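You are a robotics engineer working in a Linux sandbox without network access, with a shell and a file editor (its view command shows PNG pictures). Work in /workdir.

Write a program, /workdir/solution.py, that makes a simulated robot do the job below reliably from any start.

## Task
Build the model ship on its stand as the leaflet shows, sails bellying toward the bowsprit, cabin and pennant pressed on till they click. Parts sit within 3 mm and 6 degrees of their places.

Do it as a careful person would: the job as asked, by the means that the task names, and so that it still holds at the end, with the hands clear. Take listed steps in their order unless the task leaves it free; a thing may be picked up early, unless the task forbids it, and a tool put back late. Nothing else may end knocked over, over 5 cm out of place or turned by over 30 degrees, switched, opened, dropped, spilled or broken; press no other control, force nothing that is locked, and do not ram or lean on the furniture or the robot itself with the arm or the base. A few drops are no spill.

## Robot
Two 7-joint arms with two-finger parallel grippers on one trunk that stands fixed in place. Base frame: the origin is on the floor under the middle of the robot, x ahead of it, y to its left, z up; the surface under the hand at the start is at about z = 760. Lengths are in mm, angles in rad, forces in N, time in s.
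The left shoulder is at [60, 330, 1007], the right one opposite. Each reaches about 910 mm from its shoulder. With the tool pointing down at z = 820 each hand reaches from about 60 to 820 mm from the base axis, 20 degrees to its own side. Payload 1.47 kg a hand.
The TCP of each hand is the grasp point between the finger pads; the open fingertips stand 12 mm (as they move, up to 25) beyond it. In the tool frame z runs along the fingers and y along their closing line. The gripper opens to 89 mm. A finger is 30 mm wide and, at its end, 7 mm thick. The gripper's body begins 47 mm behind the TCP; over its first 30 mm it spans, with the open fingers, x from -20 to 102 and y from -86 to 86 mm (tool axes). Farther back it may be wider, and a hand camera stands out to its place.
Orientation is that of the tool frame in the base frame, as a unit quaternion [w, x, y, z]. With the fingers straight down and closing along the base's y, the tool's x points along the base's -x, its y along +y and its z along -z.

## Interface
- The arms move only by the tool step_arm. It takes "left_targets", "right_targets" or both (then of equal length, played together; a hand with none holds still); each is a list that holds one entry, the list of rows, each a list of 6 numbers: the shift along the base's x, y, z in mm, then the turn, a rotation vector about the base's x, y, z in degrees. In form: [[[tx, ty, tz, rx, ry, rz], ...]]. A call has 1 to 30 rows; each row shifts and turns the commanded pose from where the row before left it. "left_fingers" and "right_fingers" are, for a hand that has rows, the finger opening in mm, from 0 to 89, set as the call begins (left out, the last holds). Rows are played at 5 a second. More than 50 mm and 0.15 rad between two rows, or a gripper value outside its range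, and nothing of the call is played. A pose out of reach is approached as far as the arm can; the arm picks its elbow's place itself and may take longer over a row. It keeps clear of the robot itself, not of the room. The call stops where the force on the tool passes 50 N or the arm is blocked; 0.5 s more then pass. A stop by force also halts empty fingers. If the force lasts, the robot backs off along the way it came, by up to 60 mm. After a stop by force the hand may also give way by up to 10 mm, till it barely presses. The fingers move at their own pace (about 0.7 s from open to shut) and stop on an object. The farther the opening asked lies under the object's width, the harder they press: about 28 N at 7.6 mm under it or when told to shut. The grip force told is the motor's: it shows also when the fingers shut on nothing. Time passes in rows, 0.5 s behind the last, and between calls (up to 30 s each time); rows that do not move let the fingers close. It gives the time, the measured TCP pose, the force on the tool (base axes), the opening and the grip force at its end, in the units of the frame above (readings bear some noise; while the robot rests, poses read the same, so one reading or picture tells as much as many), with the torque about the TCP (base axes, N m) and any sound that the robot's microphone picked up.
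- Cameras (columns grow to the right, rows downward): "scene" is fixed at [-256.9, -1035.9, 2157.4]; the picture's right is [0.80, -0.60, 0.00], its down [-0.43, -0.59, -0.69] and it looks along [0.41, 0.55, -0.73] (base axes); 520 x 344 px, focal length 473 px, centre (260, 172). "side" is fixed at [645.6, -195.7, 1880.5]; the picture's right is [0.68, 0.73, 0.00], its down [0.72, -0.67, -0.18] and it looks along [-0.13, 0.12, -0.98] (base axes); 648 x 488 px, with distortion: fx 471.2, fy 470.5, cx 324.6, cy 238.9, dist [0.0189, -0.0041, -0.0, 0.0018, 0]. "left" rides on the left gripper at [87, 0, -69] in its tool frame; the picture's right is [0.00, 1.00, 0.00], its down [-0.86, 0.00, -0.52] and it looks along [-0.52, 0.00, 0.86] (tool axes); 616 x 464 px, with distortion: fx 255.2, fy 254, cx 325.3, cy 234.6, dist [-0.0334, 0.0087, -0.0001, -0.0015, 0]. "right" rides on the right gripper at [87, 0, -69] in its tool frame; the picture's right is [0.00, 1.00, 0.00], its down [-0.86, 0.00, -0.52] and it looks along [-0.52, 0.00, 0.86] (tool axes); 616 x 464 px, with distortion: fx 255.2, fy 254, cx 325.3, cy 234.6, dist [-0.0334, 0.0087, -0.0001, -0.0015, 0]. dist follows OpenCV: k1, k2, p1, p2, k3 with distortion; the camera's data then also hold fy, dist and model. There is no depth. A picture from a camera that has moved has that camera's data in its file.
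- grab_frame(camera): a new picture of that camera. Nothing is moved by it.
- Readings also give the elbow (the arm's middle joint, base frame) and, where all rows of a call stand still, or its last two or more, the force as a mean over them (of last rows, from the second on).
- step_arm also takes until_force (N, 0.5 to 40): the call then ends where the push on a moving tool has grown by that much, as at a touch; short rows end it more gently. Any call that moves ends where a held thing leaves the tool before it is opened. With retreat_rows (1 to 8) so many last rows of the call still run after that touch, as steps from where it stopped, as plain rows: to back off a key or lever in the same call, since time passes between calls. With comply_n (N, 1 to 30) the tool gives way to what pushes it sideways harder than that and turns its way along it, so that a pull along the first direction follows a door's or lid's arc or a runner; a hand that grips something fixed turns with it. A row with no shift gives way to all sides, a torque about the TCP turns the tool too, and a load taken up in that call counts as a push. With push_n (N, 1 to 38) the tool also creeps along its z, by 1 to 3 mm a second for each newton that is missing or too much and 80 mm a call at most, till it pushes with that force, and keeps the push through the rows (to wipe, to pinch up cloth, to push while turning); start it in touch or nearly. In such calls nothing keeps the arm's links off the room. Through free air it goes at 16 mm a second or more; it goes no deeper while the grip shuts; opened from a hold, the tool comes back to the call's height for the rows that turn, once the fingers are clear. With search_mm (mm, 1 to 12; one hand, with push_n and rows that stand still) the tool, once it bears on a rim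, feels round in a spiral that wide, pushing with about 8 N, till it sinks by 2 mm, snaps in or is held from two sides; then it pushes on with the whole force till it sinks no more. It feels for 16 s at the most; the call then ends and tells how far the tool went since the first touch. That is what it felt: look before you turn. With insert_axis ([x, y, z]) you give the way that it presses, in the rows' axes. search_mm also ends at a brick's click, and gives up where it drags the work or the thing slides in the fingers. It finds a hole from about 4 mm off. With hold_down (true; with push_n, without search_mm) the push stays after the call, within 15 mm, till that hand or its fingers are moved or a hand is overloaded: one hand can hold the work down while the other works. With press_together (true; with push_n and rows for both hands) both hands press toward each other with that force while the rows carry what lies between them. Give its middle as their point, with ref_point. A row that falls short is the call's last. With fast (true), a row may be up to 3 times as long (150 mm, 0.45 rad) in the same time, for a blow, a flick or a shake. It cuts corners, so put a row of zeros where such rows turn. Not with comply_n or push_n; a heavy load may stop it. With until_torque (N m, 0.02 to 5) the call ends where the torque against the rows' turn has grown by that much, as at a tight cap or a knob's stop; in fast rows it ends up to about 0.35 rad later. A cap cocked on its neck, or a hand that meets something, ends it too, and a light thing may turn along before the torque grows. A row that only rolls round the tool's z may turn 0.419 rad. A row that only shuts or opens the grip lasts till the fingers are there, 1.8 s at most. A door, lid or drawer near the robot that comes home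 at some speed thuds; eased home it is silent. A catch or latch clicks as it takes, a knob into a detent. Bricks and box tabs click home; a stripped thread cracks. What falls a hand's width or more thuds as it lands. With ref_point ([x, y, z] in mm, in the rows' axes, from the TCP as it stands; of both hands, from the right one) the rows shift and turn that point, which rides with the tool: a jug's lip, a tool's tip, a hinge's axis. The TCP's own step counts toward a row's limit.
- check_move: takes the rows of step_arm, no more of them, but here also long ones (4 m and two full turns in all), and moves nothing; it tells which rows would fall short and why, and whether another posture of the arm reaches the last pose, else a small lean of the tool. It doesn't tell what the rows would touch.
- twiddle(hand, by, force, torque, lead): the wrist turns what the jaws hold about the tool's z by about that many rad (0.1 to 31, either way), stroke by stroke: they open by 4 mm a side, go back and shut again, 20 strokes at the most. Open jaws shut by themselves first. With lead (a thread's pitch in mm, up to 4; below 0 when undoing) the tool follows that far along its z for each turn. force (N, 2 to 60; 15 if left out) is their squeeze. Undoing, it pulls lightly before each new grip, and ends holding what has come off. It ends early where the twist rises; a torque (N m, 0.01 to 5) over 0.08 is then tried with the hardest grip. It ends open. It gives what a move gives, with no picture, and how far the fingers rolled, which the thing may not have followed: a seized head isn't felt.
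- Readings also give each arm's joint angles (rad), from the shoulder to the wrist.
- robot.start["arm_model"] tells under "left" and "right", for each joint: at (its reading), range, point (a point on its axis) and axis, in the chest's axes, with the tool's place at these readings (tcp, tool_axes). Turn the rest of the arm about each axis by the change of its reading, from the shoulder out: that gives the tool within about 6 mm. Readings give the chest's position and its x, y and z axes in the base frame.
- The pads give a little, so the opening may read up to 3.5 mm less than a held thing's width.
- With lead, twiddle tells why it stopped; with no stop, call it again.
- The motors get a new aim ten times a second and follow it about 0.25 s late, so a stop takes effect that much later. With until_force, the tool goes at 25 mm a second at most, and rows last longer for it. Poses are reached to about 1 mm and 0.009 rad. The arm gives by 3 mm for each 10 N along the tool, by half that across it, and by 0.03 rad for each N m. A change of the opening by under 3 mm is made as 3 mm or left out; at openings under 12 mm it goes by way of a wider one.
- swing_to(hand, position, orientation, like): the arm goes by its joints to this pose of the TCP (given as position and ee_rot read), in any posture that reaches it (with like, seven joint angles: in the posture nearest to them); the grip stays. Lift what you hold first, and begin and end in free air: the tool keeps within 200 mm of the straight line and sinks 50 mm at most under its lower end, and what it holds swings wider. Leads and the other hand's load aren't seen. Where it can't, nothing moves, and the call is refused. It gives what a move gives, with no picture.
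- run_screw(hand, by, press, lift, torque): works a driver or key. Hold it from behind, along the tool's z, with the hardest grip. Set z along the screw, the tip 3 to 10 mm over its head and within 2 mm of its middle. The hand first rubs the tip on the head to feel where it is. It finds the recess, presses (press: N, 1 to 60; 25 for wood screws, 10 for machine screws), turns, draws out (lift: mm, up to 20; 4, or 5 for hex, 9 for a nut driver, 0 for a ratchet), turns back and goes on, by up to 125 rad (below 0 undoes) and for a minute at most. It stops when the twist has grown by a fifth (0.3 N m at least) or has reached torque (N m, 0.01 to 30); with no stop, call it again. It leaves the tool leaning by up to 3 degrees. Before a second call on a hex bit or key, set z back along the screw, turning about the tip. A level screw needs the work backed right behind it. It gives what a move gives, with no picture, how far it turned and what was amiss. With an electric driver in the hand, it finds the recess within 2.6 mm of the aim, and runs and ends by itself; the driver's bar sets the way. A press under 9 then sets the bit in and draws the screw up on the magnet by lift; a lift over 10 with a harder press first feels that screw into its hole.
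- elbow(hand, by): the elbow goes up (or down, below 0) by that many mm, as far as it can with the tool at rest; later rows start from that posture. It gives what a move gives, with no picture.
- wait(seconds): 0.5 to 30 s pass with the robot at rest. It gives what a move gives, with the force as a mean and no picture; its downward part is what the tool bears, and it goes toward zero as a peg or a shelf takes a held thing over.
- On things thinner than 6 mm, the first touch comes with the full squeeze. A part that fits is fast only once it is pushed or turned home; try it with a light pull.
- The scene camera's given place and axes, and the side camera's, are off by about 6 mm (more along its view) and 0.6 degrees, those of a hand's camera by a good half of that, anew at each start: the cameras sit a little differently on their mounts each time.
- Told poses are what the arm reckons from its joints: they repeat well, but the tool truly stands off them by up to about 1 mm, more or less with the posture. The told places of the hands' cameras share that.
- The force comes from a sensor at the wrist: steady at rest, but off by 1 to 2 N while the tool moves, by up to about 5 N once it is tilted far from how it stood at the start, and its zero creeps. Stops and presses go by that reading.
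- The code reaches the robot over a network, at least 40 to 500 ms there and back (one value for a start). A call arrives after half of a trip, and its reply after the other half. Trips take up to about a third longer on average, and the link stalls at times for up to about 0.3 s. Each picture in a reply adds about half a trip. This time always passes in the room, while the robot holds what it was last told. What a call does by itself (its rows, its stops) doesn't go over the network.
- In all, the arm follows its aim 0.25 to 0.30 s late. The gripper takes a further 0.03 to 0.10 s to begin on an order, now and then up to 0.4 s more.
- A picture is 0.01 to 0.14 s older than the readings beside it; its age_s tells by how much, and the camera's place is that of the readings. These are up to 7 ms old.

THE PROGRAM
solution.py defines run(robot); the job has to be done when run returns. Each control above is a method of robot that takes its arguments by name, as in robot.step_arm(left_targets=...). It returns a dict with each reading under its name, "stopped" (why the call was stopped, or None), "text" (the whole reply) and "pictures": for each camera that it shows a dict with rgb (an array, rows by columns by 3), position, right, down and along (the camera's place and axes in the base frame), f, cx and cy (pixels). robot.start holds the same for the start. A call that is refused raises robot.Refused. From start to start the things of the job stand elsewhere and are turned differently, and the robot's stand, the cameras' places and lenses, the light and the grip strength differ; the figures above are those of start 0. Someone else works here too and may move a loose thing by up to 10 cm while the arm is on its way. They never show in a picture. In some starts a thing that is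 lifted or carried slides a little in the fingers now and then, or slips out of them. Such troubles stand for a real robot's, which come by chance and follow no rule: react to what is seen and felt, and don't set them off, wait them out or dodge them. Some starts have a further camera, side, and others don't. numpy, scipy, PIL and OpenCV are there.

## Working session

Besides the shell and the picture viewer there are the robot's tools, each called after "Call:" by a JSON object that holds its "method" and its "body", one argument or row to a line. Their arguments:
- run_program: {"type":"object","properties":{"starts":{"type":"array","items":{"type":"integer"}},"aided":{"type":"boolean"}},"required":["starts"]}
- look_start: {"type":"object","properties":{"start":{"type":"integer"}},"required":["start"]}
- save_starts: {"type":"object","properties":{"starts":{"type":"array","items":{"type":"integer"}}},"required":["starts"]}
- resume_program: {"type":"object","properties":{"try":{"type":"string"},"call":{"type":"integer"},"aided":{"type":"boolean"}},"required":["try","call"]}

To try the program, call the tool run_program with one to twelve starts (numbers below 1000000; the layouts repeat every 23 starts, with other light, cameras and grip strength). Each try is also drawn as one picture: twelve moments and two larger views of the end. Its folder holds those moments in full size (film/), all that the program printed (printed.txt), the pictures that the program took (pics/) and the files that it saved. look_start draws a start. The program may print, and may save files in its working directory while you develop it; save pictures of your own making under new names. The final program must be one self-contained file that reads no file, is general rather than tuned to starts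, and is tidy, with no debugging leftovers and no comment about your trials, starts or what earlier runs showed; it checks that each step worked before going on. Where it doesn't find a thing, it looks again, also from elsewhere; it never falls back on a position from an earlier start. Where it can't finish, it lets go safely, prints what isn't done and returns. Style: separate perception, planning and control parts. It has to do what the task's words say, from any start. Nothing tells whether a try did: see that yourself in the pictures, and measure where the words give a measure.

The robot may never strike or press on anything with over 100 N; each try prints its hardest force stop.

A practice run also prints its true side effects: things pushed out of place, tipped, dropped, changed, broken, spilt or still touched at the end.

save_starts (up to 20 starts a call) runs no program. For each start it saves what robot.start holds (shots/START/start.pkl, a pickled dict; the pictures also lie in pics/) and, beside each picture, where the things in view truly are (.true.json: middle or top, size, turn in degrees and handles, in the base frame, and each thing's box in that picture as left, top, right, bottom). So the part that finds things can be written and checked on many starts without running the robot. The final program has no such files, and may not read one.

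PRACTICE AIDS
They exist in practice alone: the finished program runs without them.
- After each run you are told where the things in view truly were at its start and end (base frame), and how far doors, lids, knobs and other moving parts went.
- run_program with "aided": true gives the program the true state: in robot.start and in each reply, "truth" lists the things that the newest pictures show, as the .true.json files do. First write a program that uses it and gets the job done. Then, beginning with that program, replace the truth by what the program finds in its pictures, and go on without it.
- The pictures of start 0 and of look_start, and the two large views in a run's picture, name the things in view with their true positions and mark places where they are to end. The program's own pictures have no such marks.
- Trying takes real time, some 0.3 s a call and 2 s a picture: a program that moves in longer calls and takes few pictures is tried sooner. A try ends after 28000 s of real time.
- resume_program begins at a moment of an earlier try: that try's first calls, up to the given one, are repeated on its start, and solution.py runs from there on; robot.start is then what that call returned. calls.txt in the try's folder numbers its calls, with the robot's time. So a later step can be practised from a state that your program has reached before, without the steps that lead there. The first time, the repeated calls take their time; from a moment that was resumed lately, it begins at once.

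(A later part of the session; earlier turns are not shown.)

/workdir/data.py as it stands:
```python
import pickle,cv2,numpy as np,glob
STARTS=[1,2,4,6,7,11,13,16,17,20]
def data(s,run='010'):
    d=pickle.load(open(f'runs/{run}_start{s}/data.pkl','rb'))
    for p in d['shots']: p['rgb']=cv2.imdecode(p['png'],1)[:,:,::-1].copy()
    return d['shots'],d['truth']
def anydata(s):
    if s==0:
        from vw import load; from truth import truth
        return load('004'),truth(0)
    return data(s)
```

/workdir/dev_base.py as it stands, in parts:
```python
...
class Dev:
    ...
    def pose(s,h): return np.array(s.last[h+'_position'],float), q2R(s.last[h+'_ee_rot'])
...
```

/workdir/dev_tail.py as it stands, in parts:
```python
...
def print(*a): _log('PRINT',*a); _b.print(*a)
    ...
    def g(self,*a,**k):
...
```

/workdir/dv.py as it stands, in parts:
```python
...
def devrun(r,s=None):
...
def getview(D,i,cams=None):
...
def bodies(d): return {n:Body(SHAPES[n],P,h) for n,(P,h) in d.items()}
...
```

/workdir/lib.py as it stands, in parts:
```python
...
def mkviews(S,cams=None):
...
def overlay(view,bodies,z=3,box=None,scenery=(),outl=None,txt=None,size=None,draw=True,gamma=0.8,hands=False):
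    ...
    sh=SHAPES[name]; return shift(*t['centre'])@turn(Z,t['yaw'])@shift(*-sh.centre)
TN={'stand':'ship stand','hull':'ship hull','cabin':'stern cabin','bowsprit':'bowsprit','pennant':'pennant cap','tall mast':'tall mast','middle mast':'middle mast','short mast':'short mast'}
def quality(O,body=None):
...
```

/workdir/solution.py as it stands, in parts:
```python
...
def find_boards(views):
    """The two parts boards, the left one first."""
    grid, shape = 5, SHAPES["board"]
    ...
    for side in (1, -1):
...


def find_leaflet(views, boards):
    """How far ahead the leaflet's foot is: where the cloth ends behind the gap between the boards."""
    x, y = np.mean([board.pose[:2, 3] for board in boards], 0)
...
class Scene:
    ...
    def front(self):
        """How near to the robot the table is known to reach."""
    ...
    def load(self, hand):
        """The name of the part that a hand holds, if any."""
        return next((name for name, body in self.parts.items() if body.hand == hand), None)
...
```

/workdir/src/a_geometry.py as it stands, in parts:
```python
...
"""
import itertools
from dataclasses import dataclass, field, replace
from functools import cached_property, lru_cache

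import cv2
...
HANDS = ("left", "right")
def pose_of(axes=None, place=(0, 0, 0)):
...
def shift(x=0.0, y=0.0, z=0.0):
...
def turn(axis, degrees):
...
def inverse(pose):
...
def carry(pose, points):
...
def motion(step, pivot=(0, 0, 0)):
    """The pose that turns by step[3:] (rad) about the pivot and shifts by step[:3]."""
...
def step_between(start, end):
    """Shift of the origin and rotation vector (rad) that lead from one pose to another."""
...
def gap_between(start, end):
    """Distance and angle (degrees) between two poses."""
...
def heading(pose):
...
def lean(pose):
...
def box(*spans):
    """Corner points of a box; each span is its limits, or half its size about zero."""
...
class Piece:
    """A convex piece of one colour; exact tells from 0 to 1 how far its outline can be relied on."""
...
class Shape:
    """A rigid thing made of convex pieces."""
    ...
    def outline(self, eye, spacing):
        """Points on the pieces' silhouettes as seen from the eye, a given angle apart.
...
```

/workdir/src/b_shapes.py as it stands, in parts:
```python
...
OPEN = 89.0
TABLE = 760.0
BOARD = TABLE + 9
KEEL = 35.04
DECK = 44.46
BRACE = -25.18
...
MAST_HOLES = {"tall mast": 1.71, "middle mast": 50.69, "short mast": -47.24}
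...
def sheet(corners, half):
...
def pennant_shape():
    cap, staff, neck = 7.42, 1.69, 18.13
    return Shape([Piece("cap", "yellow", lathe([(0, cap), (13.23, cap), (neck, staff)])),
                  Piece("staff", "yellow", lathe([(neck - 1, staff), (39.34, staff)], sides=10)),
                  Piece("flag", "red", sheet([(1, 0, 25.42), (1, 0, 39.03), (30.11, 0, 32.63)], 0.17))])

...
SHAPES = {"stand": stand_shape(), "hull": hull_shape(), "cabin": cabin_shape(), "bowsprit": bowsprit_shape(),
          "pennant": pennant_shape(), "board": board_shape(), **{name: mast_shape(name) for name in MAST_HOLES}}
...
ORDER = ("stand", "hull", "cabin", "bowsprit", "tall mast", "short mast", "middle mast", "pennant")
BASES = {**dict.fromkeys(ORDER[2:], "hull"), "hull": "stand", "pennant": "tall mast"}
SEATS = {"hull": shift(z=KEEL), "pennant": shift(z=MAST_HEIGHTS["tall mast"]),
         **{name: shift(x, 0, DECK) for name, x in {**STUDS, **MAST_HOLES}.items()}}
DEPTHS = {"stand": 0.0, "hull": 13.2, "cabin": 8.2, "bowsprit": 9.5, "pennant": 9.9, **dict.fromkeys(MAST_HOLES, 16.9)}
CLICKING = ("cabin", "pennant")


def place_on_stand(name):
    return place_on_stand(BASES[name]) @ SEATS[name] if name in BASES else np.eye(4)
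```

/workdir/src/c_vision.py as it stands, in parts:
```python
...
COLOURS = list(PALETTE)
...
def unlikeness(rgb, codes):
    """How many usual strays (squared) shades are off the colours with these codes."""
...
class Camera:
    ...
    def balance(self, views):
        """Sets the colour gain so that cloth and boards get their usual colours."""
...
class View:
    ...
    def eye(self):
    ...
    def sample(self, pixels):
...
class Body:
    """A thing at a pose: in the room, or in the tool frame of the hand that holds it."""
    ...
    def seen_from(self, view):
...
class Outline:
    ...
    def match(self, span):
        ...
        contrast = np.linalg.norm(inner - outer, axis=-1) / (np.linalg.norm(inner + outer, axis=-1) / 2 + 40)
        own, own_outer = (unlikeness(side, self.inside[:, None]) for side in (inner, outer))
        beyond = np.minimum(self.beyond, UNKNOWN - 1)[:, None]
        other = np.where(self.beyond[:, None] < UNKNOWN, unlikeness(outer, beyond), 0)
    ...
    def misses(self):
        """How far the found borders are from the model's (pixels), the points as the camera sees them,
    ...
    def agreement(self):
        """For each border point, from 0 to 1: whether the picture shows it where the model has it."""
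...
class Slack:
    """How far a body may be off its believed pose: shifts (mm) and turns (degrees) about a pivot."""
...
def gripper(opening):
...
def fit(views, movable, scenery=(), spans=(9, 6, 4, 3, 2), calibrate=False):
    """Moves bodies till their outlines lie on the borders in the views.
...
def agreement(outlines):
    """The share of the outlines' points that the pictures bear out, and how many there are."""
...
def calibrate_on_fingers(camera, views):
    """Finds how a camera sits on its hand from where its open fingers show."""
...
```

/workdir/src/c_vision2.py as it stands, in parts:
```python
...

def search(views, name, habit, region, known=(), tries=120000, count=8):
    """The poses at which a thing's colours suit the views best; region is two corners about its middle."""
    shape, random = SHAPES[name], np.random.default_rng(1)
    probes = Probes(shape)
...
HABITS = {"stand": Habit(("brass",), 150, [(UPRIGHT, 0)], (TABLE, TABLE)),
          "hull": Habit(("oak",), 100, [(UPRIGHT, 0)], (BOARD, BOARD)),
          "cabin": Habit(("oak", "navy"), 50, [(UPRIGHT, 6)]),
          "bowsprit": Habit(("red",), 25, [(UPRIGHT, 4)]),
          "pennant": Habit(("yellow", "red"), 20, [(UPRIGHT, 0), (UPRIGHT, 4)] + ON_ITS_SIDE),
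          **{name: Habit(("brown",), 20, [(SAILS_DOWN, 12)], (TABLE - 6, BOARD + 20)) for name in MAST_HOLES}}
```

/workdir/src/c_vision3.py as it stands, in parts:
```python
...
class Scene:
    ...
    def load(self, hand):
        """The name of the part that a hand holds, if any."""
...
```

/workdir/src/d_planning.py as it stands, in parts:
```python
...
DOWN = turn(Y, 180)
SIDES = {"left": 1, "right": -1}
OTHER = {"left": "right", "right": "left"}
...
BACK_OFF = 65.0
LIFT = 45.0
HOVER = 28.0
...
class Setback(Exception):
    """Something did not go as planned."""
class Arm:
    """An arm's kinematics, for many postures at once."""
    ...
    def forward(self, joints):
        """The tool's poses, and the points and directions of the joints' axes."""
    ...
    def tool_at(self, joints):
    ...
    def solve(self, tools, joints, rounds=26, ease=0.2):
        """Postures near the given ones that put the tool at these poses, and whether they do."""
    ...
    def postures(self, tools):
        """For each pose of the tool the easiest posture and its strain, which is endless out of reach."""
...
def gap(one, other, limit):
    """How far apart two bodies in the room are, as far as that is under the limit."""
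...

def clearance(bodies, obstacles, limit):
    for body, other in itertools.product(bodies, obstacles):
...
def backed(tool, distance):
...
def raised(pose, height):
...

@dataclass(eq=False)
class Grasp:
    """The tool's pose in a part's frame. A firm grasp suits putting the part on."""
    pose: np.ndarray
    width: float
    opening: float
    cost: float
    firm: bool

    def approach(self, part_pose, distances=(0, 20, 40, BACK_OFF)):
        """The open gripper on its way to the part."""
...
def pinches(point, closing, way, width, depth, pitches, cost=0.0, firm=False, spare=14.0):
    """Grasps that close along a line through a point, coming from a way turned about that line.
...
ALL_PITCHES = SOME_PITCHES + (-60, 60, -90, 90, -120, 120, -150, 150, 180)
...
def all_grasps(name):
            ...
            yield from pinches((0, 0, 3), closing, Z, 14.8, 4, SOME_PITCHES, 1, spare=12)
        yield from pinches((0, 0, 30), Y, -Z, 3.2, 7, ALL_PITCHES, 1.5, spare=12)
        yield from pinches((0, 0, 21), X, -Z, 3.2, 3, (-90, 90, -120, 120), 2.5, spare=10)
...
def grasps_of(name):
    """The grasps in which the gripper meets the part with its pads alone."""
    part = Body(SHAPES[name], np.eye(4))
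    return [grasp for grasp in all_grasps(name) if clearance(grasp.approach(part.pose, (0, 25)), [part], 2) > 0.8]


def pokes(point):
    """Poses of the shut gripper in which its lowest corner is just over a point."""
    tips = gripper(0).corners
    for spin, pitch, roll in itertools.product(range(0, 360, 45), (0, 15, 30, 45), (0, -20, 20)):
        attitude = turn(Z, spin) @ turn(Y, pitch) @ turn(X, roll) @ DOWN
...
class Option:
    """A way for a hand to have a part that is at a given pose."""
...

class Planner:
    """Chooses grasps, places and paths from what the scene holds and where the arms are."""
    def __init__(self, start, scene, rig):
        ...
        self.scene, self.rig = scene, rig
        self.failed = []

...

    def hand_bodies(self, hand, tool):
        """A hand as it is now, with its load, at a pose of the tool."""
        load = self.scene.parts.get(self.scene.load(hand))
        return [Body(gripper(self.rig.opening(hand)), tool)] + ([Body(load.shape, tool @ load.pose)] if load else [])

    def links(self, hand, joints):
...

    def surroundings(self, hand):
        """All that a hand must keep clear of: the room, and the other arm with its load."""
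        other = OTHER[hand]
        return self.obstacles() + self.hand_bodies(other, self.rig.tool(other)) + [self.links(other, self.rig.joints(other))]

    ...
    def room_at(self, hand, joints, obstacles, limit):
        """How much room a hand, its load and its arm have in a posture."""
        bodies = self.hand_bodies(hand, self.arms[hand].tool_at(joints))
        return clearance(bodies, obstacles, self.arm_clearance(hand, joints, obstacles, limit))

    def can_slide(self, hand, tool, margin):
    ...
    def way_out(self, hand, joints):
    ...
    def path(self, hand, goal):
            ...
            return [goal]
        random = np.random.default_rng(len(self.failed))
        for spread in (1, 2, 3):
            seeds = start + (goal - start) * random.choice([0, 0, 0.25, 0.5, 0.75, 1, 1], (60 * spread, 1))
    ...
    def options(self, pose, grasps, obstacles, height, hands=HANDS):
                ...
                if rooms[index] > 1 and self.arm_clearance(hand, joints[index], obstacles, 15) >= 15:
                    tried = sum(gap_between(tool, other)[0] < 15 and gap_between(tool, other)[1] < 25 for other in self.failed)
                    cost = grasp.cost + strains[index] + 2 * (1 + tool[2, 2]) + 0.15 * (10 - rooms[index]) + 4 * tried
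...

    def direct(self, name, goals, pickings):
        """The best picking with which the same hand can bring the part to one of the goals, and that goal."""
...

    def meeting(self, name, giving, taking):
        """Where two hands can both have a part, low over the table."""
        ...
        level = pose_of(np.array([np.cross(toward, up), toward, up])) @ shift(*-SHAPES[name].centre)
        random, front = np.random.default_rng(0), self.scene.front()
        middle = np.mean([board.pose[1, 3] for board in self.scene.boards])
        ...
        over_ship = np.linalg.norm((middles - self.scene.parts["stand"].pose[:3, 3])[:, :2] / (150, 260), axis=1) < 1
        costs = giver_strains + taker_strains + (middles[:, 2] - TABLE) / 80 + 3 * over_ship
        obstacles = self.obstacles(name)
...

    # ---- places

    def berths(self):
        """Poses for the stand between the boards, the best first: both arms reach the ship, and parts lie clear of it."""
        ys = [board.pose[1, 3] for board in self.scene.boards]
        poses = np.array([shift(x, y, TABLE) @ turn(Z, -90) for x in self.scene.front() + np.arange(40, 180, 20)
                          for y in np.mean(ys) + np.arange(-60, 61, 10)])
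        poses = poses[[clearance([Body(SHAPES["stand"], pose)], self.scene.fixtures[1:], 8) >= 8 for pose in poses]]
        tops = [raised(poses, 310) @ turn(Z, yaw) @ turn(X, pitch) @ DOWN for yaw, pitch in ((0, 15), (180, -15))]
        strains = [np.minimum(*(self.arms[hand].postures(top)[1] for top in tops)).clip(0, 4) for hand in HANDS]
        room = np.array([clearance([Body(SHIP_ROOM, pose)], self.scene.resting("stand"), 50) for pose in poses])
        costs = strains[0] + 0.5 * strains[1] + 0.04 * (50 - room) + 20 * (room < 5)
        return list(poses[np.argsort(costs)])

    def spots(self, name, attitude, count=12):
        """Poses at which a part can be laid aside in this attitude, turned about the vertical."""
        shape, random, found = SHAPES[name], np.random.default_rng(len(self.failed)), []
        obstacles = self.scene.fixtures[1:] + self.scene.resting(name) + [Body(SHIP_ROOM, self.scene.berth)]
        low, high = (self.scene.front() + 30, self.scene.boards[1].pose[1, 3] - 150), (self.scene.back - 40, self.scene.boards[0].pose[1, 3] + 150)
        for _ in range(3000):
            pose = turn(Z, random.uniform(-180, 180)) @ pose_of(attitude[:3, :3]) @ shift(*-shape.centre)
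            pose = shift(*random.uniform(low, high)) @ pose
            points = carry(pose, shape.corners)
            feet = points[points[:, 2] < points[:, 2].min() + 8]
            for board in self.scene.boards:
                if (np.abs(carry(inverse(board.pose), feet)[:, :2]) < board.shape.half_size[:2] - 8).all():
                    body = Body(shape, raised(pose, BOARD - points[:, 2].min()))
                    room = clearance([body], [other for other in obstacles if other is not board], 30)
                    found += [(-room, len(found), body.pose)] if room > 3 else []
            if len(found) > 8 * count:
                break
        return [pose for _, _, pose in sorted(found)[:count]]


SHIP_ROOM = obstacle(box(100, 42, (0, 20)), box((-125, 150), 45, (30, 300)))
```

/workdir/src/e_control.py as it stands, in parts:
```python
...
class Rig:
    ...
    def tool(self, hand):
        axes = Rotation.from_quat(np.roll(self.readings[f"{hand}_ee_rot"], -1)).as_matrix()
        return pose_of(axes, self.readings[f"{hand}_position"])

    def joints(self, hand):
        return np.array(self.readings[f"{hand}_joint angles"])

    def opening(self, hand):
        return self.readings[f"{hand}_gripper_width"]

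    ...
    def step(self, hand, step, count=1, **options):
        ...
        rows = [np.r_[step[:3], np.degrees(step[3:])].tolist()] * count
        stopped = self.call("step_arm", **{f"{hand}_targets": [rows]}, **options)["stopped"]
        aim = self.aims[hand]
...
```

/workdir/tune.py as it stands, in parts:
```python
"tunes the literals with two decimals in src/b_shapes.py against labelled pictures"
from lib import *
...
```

View /workdir/v/a.png

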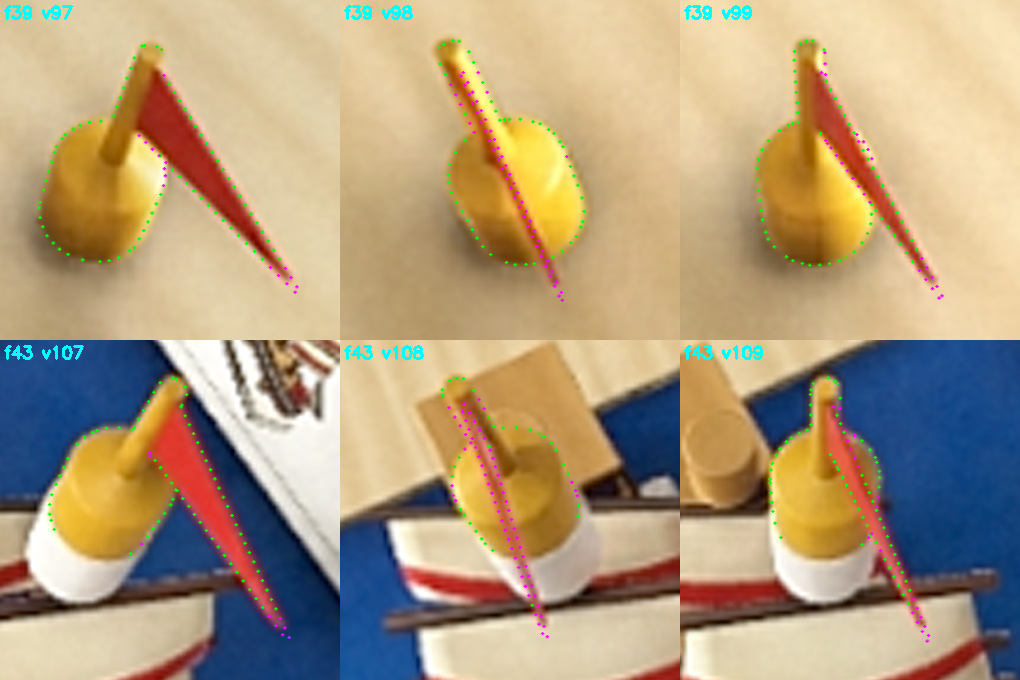

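```bash
cd /workdir && export OMP_NUM_THREADS=1 && cat > t12.py <<'E'
from lib import *
from data import *
from multiprocessing import Pool
def one(s):
    S,T=data(s); V,C=mkviews(S); L=pickle.load(open(f'v/label{s}.pkl','rb')); out=''
    SV=[v for v,x in zip(V,S) if x['tag']=='survey']
    for h in HANDS:
        vs=[v for v in SV if v.hand==h]; C[h].balance(vs); calibrate_on_fingers(C[h],vs)
    B={n:Body(SHAPES[n],L['poses'][n]) for n in ORDER}
    fit(V[:12],{B[n]:Slack(4,4) for n in('hull','cabin','bowsprit','pennant')},spans=(4,3,2),calibrate=True)
    for n in('hull','cabin','bowsprit','pennant'):
        b=B[n]; t=T[TN[n]]
        if n=='pennant' and lean(b.pose)<20:
            b.pose=shift(*b.pose[:2,3],BOARD)@turn(Z,heading(b.pose)); fit(V[4:12],{b:Slack((4,4,1.5),(.3,.3,10))},[x for x in B.values() if x is not b],spans=(4,3,2,2))
        out+=' | %s dyaw %.1f lean %.0f d%s'%(n[:3],(heading(b.pose)-t['yaw']+90)%180-90,lean(b.pose),(carry(b.pose,b.shape.centre)-t['centre']).round(1))
    return str(s)+out+str(t['size'])
if __name__=='__main__':
    for o in Pool(2).map(one,[1,2,6,7,13,20]): print(o)
E
python3 t12.py
```

```text
1 | hul dyaw 0.0 lean 1 d[-1.4  0.1  0.5] | cab dyaw -0.2 lean 0 d[-0.4  0.3 -0.3] | bow dyaw -0.2 lean 0 d[-0.5 -0.1  0.1] | pen dyaw 5.1 lean 0 d[ 0.2 -0.6  7.5][36.0, 15.0, 40.0]
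2 | hul dyaw 0.2 lean 0 d[-0.7 -0.9  0.8] | cab dyaw -0.2 lean 0 d[ 0.2 -0.3  0.6] | bow dyaw 0.3 lean 0 d[ 0.  -0.6  1.2] | pen dyaw 3.1 lean 0 d[-1.8  0.1  0.1][36.0, 15.0, 40.0]
6 | hul dyaw 0.8 lean 0 d[0.1 1.  0.3] | cab dyaw -0.4 lean 0 d[-0.9  0.7  0.6] | bow dyaw 0.4 lean 0 d[ 0.7  0.6 -0.3] | pen dyaw 3.5 lean 0 d[-0.6  1.6  0.4][36.0, 15.0, 40.0]
7 | hul dyaw 0.0 lean 0 d[-0.6 -0.5  0.6] | cab dyaw -0.2 lean 14 d[-0.2  0.1  0.9] | bow dyaw -0.1 lean 0 d[-0.9 -0.2  0.4] | pen dyaw 4.4 lean 0 d[-0.6  1.1 -0.6][36.0, 15.0, 40.0]
13 | hul dyaw 0.0 lean 1 d[-0.7 -0.9  0.4] | cab dyaw -0.5 lean 1 d[-0.5 -0.6  0.5] | bow dyaw -0.2 lean 0 d[ 0.1 -0.6  0.6] | pen dyaw 3.9 lean 0 d[-0.4  1.  -0. ][36.0, 15.0, 40.0]
20 | hul dyaw -0.2 lean 0 d[-1.8  0.8  0.3] | cab dyaw 0.0 lean 1 d[-1.5  0.4  0.1] | bow dyaw -0.2 lean 1 d[-0.6  0.   0.1] | pen dyaw 3.5 lean 0 d[-1.4 -0.3 -0.4][36.0, 15.0, 40.0]
```

```bash
cd /workdir && cp -r src src_013 && export OMP_NUM_THREADS=1 && python3 - <<'E'
import re
def sub(f,a,b,n=1):
    s=open(f).read(); assert a in s,(f,a); open(f,'w').write(s.replace(a,b) if n==0 else s.replace(a,b,n))
f='src/b_shapes.py'
sub(f,'''    cap, staff, neck = 7.42, 1.69, 18.13
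''','''    cap, staff, neck = 7.42, 1.69, 18.13
    flag = sheet([(1, 0, 25.42), (1, 0, 39.03), (30.11, 0, 32.63)], 0.17)
''')
sub(f,'''Piece("flag", "red", sheet([(1, 0, 25.42), (1, 0, 39.03), (30.11, 0, 32.63)], 0.17))''','''Piece("flag", "red", carry(turn(Z, 4), flag))''')
s=open(f).read(); s=s[:s.index('\n\ndef place_on_stand')]; open(f,'w').write(s.rstrip('\n')+'\n')
f='src/c_vision.py'
sub(f,'''        own, own_outer = (unlikeness(side, self.inside[:, None]) for side in (inner, outer))
''','''        shades = (1, 2.5) if self.body.hand else (1,)
        own, own_outer = (np.min([unlikeness(side * shade, self.inside[:, None]) + shade - 1 for shade in shades], 0)
                          for side in (inner, outer))
''')
f='src/c_vision2.py'
sub(f,'def search(views, name, habit,','def search(views, shape, habit,')
sub(f,'shape, random = SHAPES[name], np.random.default_rng(1)','random = np.random.default_rng(1)')
E
cat > t13.py <<'E'
from dv import *
D=devrun('013',7)
for k in (9,14,16,21,35,40,42):
    F=D['fits'][k]; B=bodies(F['before']); n=list(F['after'])[0]; V=[getview(D,i,F['cams']) for i in F['views'][-1:]]
    b=B[n]; P=b.pose.copy()
    if n=='pennant': b.pose=P=P@turn(Z,-14)
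    o=fit(V,{b:IN_HAND},[x for x in B.values() if x is not b]); print(k,n,agreement(o),step_between(P,b.pose)*[1,1,1,57,57,57])
    if k in(16,35,42): globals().setdefault('ims',[]).append(overlay(V[0],[b],size=(400,400)))
tile(ims,3,'v/a.png')
t=time.time(); S=Shape([replace(p,points=carry(SEATS.get(n,np.eye(4)),p.points)) for n in ORDER for p in SHAPES[n].pieces]); print(len(S.pieces),len(S.planes),time.time()-t)
E
python3 t13.py
```

```text
9 cabin (np.float64(0.5393151696765187), 157) [-0.66 -0.7   0.41  0.22 -0.6  -0.58]
14 bowsprit (np.float64(0.6872232510169447), 216) [ 0.14 -0.22  0.33 -0.07  0.37  0.44]
16 bowsprit (np.float64(0.5774462703487439), 213) [-0.12  0.09  0.13 -0.13 -0.06  0.08]
21 tall mast (np.float64(0.7113422504945294), 329) [ 0.88 -0.61 -0.86  0.28  0.2   0.38]
35 middle mast (np.float64(0.7762852489973311), 282) [ 1.04  0.7   0.11 -0.23  0.31  0.1 ]
40 pennant (np.float64(0.6707559987853546), 85) [ 0.86  0.14  0.5  -0.97 -2.02  2.62]
42 pennant (np.float64(0.5919715925264778), 79) [ 1.33 -0.19 -1.31 -0.02  3.69  2.13]
105 1545 0.04572749137878418
```

View /workdir/v/a.png

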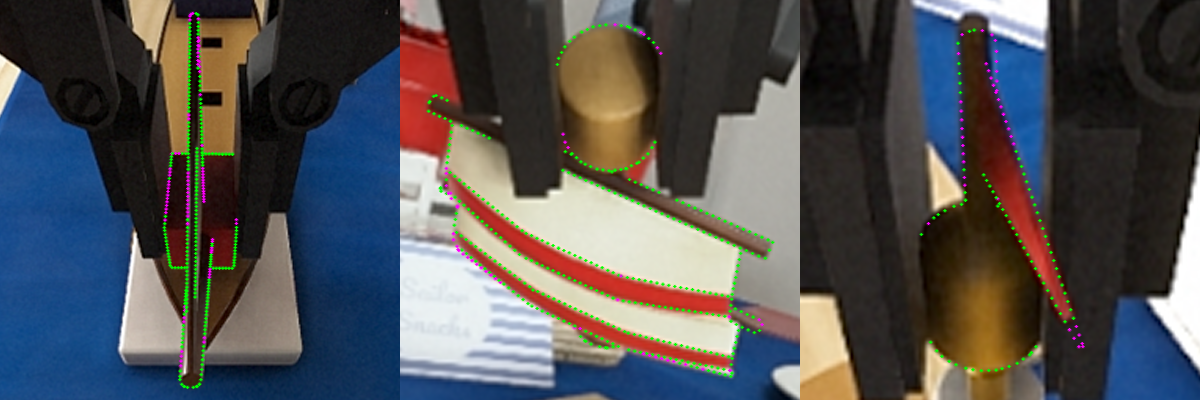

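```bash
cd /workdir && cat > src/c_vision3.py <<'E'


def habits_of(name):
    """How a part may lie, the likeliest way first: as usual, tumbled, or tumbled onto the ship."""
    habit, frame = HABITS[name], turn(Z, -BRACE * (name in MAST_HOLES))
    faces = [(turn(Y, pitch) @ turn(Z, spin) @ frame, 15) for pitch, spin in ((0, 0), (180, 0), (90, 0), (90, 90), (90, 180), (90, 270))]
    tumbled = replace(habit, colours=habit.colours + ("white",) * (name == "hull"), rests=faces, heights=(TABLE - 3, BOARD + 12))
    return habit, tumbled, replace(tumbled, heights=(BOARD + 12, TABLE + KEEL + DECK + 12))


LEVEL = Slack((5, 5, 1.5), (0.3, 0.3, 5))
LOOSE = Slack(6, 9)
SEATED = Slack(3, 3)
IN_HAND = Slack((3, 0.8, 3), (3, 6, 3), np.array([0, 0, 18.0]))
WIDE, NARROW = (9, 6, 4, 3, 2), (6, 4, 3, 2)
# The share of a part's outline that is borne out when it is surely found, and that under which it is not found.
SURE = {"stand": 0.6, "hull": 0.6, "cabin": 0.5, "bowsprit": 0.52, "pennant": 0.45, **dict.fromkeys(MAST_HOLES, 0.6)}
LIKELY = {name: share - 0.14 for name, share in SURE.items()}


@dataclass
class Sighting:
    """A body fitted to views, the share of its outline that they bear out, and that outline's length."""
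    body: Body = None
    share: float = 0.0
    count: int = 0

    def merit(self):
        return self.share * self.count ** 0.3


def best_of(sightings):
    return max(sightings, key=Sighting.merit, default=Sighting())


def examine(views, body, slack, known, spans=NARROW):
    body = replace(body)
    views = [view for view in views if view.covers(view.pixels(carry(body.seen_from(view), body.shape.centre)), -40)]
    return Sighting(body, *agreement(fit(views, {body: slack}, known, spans)))


def identify(views, shape, habit, region, known):
    """The best sighting of a shape in a region."""
    slack = LOOSE if any(wobble for _, wobble in habit.rests) else LEVEL
    return best_of(examine(views, Body(shape, pose), slack, known) for pose, _ in search(views, shape, habit, region, known))


def around(point, reach):
    return point[:2] - reach, point[:2] + reach


def ground_map(views, colour, xs, ys, height):
    """For a grid on a level plane: whether any view shows this colour there."""
    spots = box(xs, ys, (height,))
    ground = [COLOURS.index(name) for name in (colour, "cloth", "wood", "white")]
    found = np.zeros(len(spots), bool)
    for view in views:
        points = carry(inverse(view.eye()), spots)
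        pixels = view.pixels(points)
        shades = view.sample(pixels.reshape(len(xs), len(ys), 2)).reshape(-1, 1, 3) * view.camera.gain
        off = unlikeness(shades, ground)
        found |= view.covers(pixels, 5) & (points[:, 2] > 0) & (off[:, 0] <= off.min(1)) & (off[:, 0] < 25)
    return found.reshape(len(xs), len(ys))


def find_boards(views):
    """The two parts boards, the left one first."""
    grid, shape = 5, SHAPES["board"]
    xs, ys = np.arange(250, 900, grid), np.arange(-750, 700, grid)
    wood, cloth = ground_map(views, "wood", xs, ys, BOARD), ground_map(views, "cloth", xs, ys, TABLE)
    size = (shape.half_size[:2] * 2 / grid).astype(int)
    inside, outside = (cv2.boxFilter(np.float32(wood) - cloth, -1, tuple(size + rim), normalize=False,
                                     borderType=cv2.BORDER_CONSTANT) for rim in (0, 8))
    score, boards = 2 * inside - outside, []
    for side in (1, -1):
        row, column = np.unravel_index(np.argmax(np.where(side * ys > 50, score, -np.inf)), score.shape)
        board = Body(shape, shift(xs[row], ys[column], TABLE) @ turn(Z, -90))
        fit(views, {board: Slack((15, 15, 0.1), (0.01, 0.01, 6))}, spans=(18, 12, 6, 3))
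        boards.append(board)
    return boards


def find_leaflet(views, boards):
    """How far ahead the leaflet's foot is: where the cloth ends behind the gap between the boards."""
    x, y = np.mean([board.pose[:2, 3] for board in boards], 0)
    xs = np.arange(x + 110, x + 330, 2)
    cloth = ground_map(views, "cloth", xs, np.arange(y - 190, y + 160, 5), TABLE).mean(1) > 0.15
    return xs[np.argmax(np.convolve(~cloth, np.ones(25), "valid"))]


def obstacle(*clouds):
    return Shape([Piece("obstacle", "white", cloud, 0) for cloud in clouds])


CHOCKS = obstacle(box((-55, 28), (8, 112), (0, 23)))
RACK = obstacle(box((-130, 90), (-12, 32), (0, 29)))
TABLE_TOP = obstacle(box((250, 1300), 1200, (TABLE - 200, TABLE)))
# The leaflet leans back from its foot; the party things stand beside and behind it.
BACKDROP = obstacle(np.vstack([box((0, 600), 1200, (TABLE,)), box((135, 600), 1200, (TABLE + 265,))]),
                    box((135, 600), 1200, (TABLE, 1800)))
WHOLE_TABLE = ((280, -800), (900, 700))
SEARCH_ORDER = ("stand", "hull", "tall mast", "middle mast", "short mast", "cabin", "bowsprit", "pennant")


class Scene:
    """What is believed about the room, and how views bring that up to date.

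    parts holds the parts whose poses are known and lost the last known places of the others.
    built lists the parts of the ship so far; they move along with the stand.
    """

    def __init__(self):
        self.parts, self.lost, self.built = {}, {}, []
        self.boards, self.fixtures = [], [Body(TABLE_TOP, np.eye(4))]
        self.front = self.back = 0.0

    # ---- what is known

    def others(self, *names):
        return [body for name, body in self.parts.items() if name not in names]

    def resting(self, *but):
        return [body for body in self.others(*but) if not body.hand]

    def loose(self, *but):
        """The names of the parts that lie about."""
        return [name for name, body in self.parts.items() if not body.hand and name not in (*self.built, *but)]

    def load(self, hand):
        """The name of the part that a hand holds, if any."""
        return next((name for name, body in self.parts.items() if body.hand == hand), None)

    def middle(self, name):
        return carry(self.parts[name].pose, SHAPES[name].centre)

    def seat(self, name):
        return self.parts[BASES[name]].pose @ SEATS[name]

    def ground(self, point):
        """The height of the board or table under a point."""
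        over = [(np.abs(carry(inverse(board.pose), point)[:2]) < board.shape.half_size[:2]).all() for board in self.boards]
        return BOARD if any(over) else TABLE

    def ship(self, *but):
        """The built parts as one rigid body."""
        pose = self.parts["stand"].pose
        return Body(Shape([replace(piece, points=carry(inverse(pose) @ self.parts[name].pose, piece.points))
                           for name in self.built if name not in but for piece in SHAPES[name].pieces]), pose)

    def move_ship(self, pose):
        change = pose @ inverse(self.parts["stand"].pose)
        for name in self.built:
            self.parts[name].pose = change @ self.parts[name].pose

    def unbuild(self, name):
        """A part no longer counts as built, and what sat on it is lost."""
        if name in self.built:
            self.built.remove(name)
        for rider in [other for other in self.built if BASES.get(other) == name]:
            self.lose(rider, self.middle(rider))

    def lose(self, name, place):
        self.unbuild(name)
        self.parts.pop(name, None)
        self.lost[name] = np.array(place)

    # ---- what views tell

    def furnish(self, boards, back):
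        self.boards, self.back = boards, back
        self.front = min(carry(board.pose, board.shape.corners)[:, 0].min() for board in boards)
        self.fixtures += boards + [Body(CHOCKS, boards[0].pose), Body(RACK, boards[1].pose), Body(BACKDROP, shift(back))]

    def survey(self, views):
        """Finds the boards, the leaflet and the parts, and with them how the cameras sit."""
        boards = find_boards(views)
        self.furnish(boards, find_leaflet(views, boards))
        for name in SEARCH_ORDER:
            if not self.locate(name, views, WHOLE_TABLE):
                self.lose(name, boards[name in MAST_HOLES].pose[:3, 3])
        fit(views, {body: LEVEL if lean(body.pose) < 1 else LOOSE for body in self.others()}, spans=(3, 2, 2), calibrate=True)

    def flattened(self, sighting, views, known):
        """A sighting of a nearly upright part as standing flat on the ground, if the views allow that."""
        body = sighting.body
        if body and lean(body.pose) < 25:
            middle = carry(body.pose, body.shape.centre)
            pose = turn(Z, heading(body.pose))
            pose[:3, 3] = np.r_[(middle - carry(pose, body.shape.centre))[:2], self.ground(middle)]
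            if abs(pose[2, 3] - body.pose[2, 3]) < 10:
                flat = examine(views, Body(body.shape, pose), LEVEL, known)
                return flat if flat.share > sighting.share - 0.05 else sighting
        return sighting

    def locate(self, name, views, region=None):
        """Measures a resting part; if it is not where it was, searches a region for it. Tells whether it is found."""
        known, best = self.others(name), Sighting()
        if name in self.parts:
            best = self.flattened(examine(views, self.parts[name], LOOSE, known, WIDE), views, known)
        for habit in habits_of(name):
            if best.share < SURE[name]:
                rival = identify(views, SHAPES[name], habit, region or around(self.middle(name), 150), known)
                best = best_of([best, self.flattened(rival, views, known)])
        if best.share > LIKELY[name]:
            self.parts[name] = best.body
            self.lost.pop(name, None)
        return best.share > LIKELY[name]

    def locate_ship(self, views):
        """Measures the ship; if it is not where it was, searches round there. Tells whether it is found."""
        ship, known = self.ship(), self.others(*self.built)
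        best = examine(views, ship, LEVEL, known, WIDE)
        if best.share < SURE["stand"]:
            habit = replace(HABITS["stand"], colours=("oak", "white") if "hull" in self.built else ("brass",))
            best = best_of([best, identify(views, ship.shape, habit, around(ship.pose[:3, 3], 150), known)])
        if best.share > LIKELY["stand"]:
            self.move_ship(best.body.pose)
        return best.share > LIKELY["stand"]

    def review(self, name, views):
        """Brings the loose parts next to a part up to date, as far as the views show them."""
        for other in self.loose(name):
            if np.linalg.norm(self.middle(other) - self.middle(name)) < SHAPES[name].radius + SHAPES[other].radius + 50:
                if examine(views, self.parts[other], SEATED, self.others(other), (2,)).count > 120:
                    self.locate(other, views)

    def track(self, name, views):
        """Measures how a held part sits in the fingers, where it may have slid or swung."""
        part, known = self.parts[name], self.others(name)
        best = examine(views, part, IN_HAND, known, WIDE)
        if best.share < SURE[name]:
            slips = [motion(np.r_[x, 0, z, 0, np.radians(swing), 0], IN_HAND.pivot) @ part.pose
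                     for x, z, swing in itertools.product((-6, 0, 6), (-6, 0, 6, 12), (-32, -16, 0, 16, 32))]
            slips += [part.pose @ turn(Z, spin) for spin in (-45, -30, -15, 15, 30, 45)]
            rival = best_of(examine(views[-1:], replace(part, pose=pose), IN_HAND, known, (8, 4, 3)) for pose in slips)
            rival = examine(views, rival.body, IN_HAND, known)
            best = rival if rival.merit() > 1.15 * best.merit() else best
        if best.share > LIKELY[name]:
            self.parts[name] = best.body

    def measure(self, views, slacks, spans):
        """Fits the named parts, each by itself, along with the rest of the ship. Gives their sightings."""
        ship, bodies = self.ship(*slacks), {name: replace(self.parts[name]) for name in slacks}
        outlines = fit(views, {ship: LEVEL, **{bodies[name]: slack for name, slack in slacks.items()}},
                       self.others(*slacks, *self.built), spans)
        self.move_ship(ship.pose)
        return {name: Sighting(body, *agreement([outline for outline in outlines if outline.body is body]))
                for name, body in bodies.items()}

    def align(self, name, views):
        """Measures a held part and what it goes onto in the same views."""
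        slacks = {name: IN_HAND, **({"tall mast": SEATED} if name == "pennant" else {})}
        for other, sighting in self.measure(views, slacks, NARROW).items():
            if sighting.share > LIKELY[other]:
                self.parts[other] = sighting.body

    def judge(self, name, views):
        """How a built part sits: True if on its seat, False if not, None if the views do not tell."""
        base = {"tall mast": SEATED} if name == "pennant" else {}
        found = self.measure(views, {name: SEATED, **base}, WIDE)
        if min(sighting.share - LIKELY[other] for other, sighting in found.items()) < 0:
            return None
        self.parts.update({other: sighting.body for other, sighting in found.items()})
        seated = np.less(gap_between(self.seat(name), self.parts[name].pose), (3.5, 6)).all()
        if seated and name not in MAST_HOLES and not base:
            self.parts[name].pose = self.seat(name)
        return bool(seated)
E
cat > src/f_job.py <<'E'


SURVEY = {"left": ((470, 110, 1020), (610, 110, 1000), (610, 340, 1000), (470, 340, 1020)),
          "right": ((470, -130, 1020), (610, -130, 1000), (610, -420, 1000), (470, -420, 1020))}
ASIDE = (420, -380, 1040)
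SHUT = 1.2


class Worker:
    """The skills of the two hands: moving about, looking, taking, putting down and pressing."""

    def __init__(self, robot):
        self.rig, self.scene = Rig(robot), Scene()
        self.planner = Planner(robot.start, self.scene, self.rig)
        self.grasps = {}

    # ---- moving about

    def go(self, hand, joints):
        """Takes an arm to a posture along a free path, in short swings."""
        arm = self.planner.arms[hand]
        entry = self.planner.way_out(hand, joints)
        self.rig.slide(hand, arm.tool_at(self.planner.way_out(hand, self.rig.joints(hand))), 15, near=3)
        for via in self.planner.path(hand, entry):
            start = self.rig.joints(hand)
            hops = int(np.abs((via - start) / ([0.9] * 6 + [2.0])).max()) + 1
            for posture in np.linspace(start, via, hops + 1)[1:]:
                self.rig.swing(hand, arm.tool_at(posture), posture)
        self.rig.slide(hand, arm.tool_at(joints), 15, near=3)
        self.check_load(hand)

    def go_to(self, hand, tool, like):
        """Takes a hand to a pose, in a posture like the given one."""
        self.go(hand, self.planner.arms[hand].solve(tool, like, rounds=10, ease=0)[0][0])

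    def park(self, hand):
        joints = self.planner.parking(hand)
        if np.abs(joints - self.rig.joints(hand)).max() > 0.2:
            self.go(hand, joints)

    def open_wide(self, hand):
        """Opens empty fingers out of the camera's view, if there is room."""
        wide = Body(gripper(OPEN), self.rig.tool(hand))
        if self.rig.opening(hand) < OPEN - 2 and clearance([wide], self.planner.surroundings(hand), 5) >= 5:
            self.rig.fingers(hand, OPEN)

    def check_load(self, hand):
        name = self.scene.load(hand)
        if name and self.rig.opening(hand) < SHUT:
            self.scene.lose(name, carry(self.rig.tool(hand), self.scene.middle(name)))
            raise Setback(f"the {name} slipped out of the hand")

    def free_hands(self):
        return [hand for hand in HANDS if not self.scene.load(hand)]

    # ---- looking

    def survey(self):
        """Looks over the table with both hands, learns their cameras, and finds the things."""
        views = []
        self.rig.line("right", shift(*ASIDE) @ DOWN, 45)
        for hand in HANDS:
            own = []
            for place in SURVEY[hand]:
                self.rig.line(hand, shift(*place) @ DOWN, 45)
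                own.append(self.rig.view(hand))
            self.rig.aims[hand] = self.rig.tool(hand)
            self.rig.cameras[hand].balance(own)
            calibrate_on_fingers(self.rig.cameras[hand], own)
            views += own
        self.scene.survey(views)

    def glances(self, hand, aside=40):
        """Views from beside where a hand is, as far as there is room, and last one from there."""
        here, views = self.rig.aims[hand], []
        for tool in (here @ shift(y=aside), here @ shift(y=-aside), here @ shift(x=aside), backed(here, aside)):
            if len(views) < 2 and self.planner.can_slide(hand, tool, 10):
                self.rig.slide(hand, tool)
                views.append(self.rig.view(hand))
        self.rig.slide(hand, here)
        return views + [self.rig.view(hand)]

    def look_at(self, point, distance, count):
        """Views of a point from different sides, by the free hand that is nearer to it."""
        views = []
        for hand in sorted(self.free_hands(), key=lambda hand: -SIDES[hand] * point[1])[:1]:
            if not self.scene.load(OTHER[hand]):
                self.park(OTHER[hand])
            for _ in range(count):
                self.open_wide(hand)
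                joints = self.planner.vantage(hand, point, distance, views)
                if joints is not None:
                    self.go(hand, joints)
                    views.append(self.rig.view(hand))
        return views

    def find(self, name, place):
        """Looks for a part round a place and, failing that, all over the table."""
        place = np.r_[np.clip(place[0], self.scene.front + 30, self.scene.back), place[1], BOARD + 20]
        views = self.look_at(place, 270, 3)
        if self.scene.locate(name, views, around(place, 220)):
            return
        middle = (self.scene.front + self.scene.back) / 2
        for y in range(-600, 601, 200):
            views += self.look_at(np.array([middle, y, BOARD]), 300, 2)
        if not self.scene.locate(name, views, WHOLE_TABLE):
            raise Setback(f"the {name} is nowhere to be seen")

    # ---- taking and putting down

    def take(self, name, option):
        """Takes a part, from where it lies or from the other hand, unless a close look calls for a new plan."""
        hand, grasp, giver = option.hand, option.grasp, self.scene.parts[name].hand

        def part_pose():
            pose = self.scene.parts[name].pose
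            return self.rig.tool(giver) @ pose if giver else pose

        planned = part_pose() @ grasp.pose
        self.planner.tried.append(planned)
        self.rig.fingers(hand, grasp.opening)
        self.go_to(hand, backed(planned, BACK_OFF), option.joints)
        self.open_wide(hand)
        views = self.glances(hand)
        if giver:
            self.check_load(giver)
            self.scene.track(name, views)
        elif self.scene.locate(name, views):
            self.scene.review(name, views)
        else:
            self.scene.lose(name, self.scene.middle(name))
            raise Setback(f"the {name} is not where it was")
        tool = part_pose() @ grasp.pose
        room = clearance(grasp.approach(part_pose()), self.planner.surroundings(hand, name), 1)
        if room < 0 or np.greater(gap_between(planned, tool), (12, 15)).any():
            self.planner.tried.pop()
            return
        self.grip(name, hand, grasp, tool)
        if giver:
            self.let_go(giver, self.grasps[name])
        else:
            self.rig.slide(hand, raised(tool, LIFT), 8)
        self.grasps[name] = replace(grasp, width=self.rig.opening(hand))
        self.check_load(hand)
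        self.scene.track(name, [self.rig.view(hand)])

    def grip(self, name, hand, grasp, tool):
        """Feels its way to the tool's pose and shuts the fingers on the part there."""
        self.rig.fingers(hand, grasp.opening)
        self.rig.slide(hand, backed(tool, BACK_OFF))
        self.rig.slide(hand, backed(tool, 28))
        arrived = self.rig.touch(hand, tool, 4, 2.0) < 3
        if arrived:
            self.rig.fingers(hand, 0)
        if not arrived or abs(self.rig.opening(hand) - grasp.width) > min(3.5, grasp.width - SHUT):
            self.let_go(hand, grasp)
            raise Setback(f"the fingers did not get hold of the {name}")
        self.scene.parts[name] = Body(SHAPES[name], inverse(self.rig.tool(hand)) @ tool @ inverse(grasp.pose), hand)

    def let_go(self, hand, grasp):
        self.rig.fingers(hand, grasp.opening)
        self.rig.slide(hand, backed(self.rig.tool(hand), BACK_OFF), 10)

    def release(self, name):
        """Leaves a held part where it is."""
        hand, pose = self.scene.parts[name].hand, self.scene.parts[name].pose
        self.rig.slide(hand, self.rig.tool(hand))
        self.scene.parts[name] = Body(SHAPES[name], self.rig.tool(hand) @ pose)
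        self.let_go(hand, self.grasps[name])

    def holding(self, name):
        part = self.scene.parts[name]
        return Option(part.hand, replace(self.grasps[name], pose=inverse(part.pose)), self.rig.joints(part.hand), 0.0)

    def set_down(self, name, option, pose):
        """Sets a held part down at a pose, and looks how it has come to lie."""
        hand = option.hand
        self.go_to(hand, raised(pose, HOVER) @ option.grasp.pose, option.joints)
        self.scene.track(name, [self.rig.view(hand)])
        tool = pose @ inverse(self.scene.parts[name].pose)
        self.rig.slide(hand, raised(tool, 12))
        self.rig.touch(hand, raised(tool, -10), 6 if name == "stand" else 2.5, 1.0)
        self.release(name)
        self.open_wide(hand)
        if not self.scene.locate(name, self.glances(hand)):
            self.scene.lose(name, self.scene.middle(name))
            raise Setback(f"the {name} is not where it was put")

    # ---- fitting and pressing

    def over_seat(self, name, height):
        """The tool's pose that has a held part so high over its seat."""
        return raised(self.scene.seat(name), height) @ inverse(self.scene.parts[name].pose)

    def line_up(self, name, option, second_look):
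        """Brings a held part just over its seat, unless a close look calls for a new plan."""
        hand, depth = option.hand, DEPTHS[name]
        planned = self.over_seat(name, depth + HOVER)
        self.go_to(hand, planned, option.joints)
        views = self.glances(hand, 55 if name == "hull" else 35)
        self.scene.track(name, views[-1:])
        if second_look or not self.scene.locate_ship(views):
            views = self.look_at(self.scene.seat(name)[:3, 3], 190, 2) + views
            self.park(OTHER[hand])
            if not self.scene.locate_ship(views):
                raise Setback("the ship is not where it was")
        self.scene.align(name, views)
        if np.greater(gap_between(planned, self.over_seat(name, depth + HOVER)), (12, 10)).any():
            return False
        self.rig.slide(hand, self.over_seat(name, depth + 8))
        self.scene.align(name, views[:-1] + [self.rig.view(hand)])
        return True

    def insert(self, name, offsets):
        """Lowers a held part onto its seat, with one offset after another; tells whether it went in."""
        hand, depth = self.scene.parts[name].hand, DEPTHS[name]
        for offset in offsets:
            seated = shift(*offset) @ self.over_seat(name, 0)
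            self.rig.slide(hand, raised(seated, depth + 4))
            for force in (4, 7):
                self.rig.touch(hand, raised(seated, -6), force, 0.8)
                if abs(self.rig.tool(hand)[2, 3] - seated[2, 3]) < (2.5 if force < 7 else 0.45 * depth):
                    return True
            self.rig.slide(hand, raised(seated, depth + 4), 8)
        self.rig.slide(hand, self.over_seat(name, depth + HOVER), 10)
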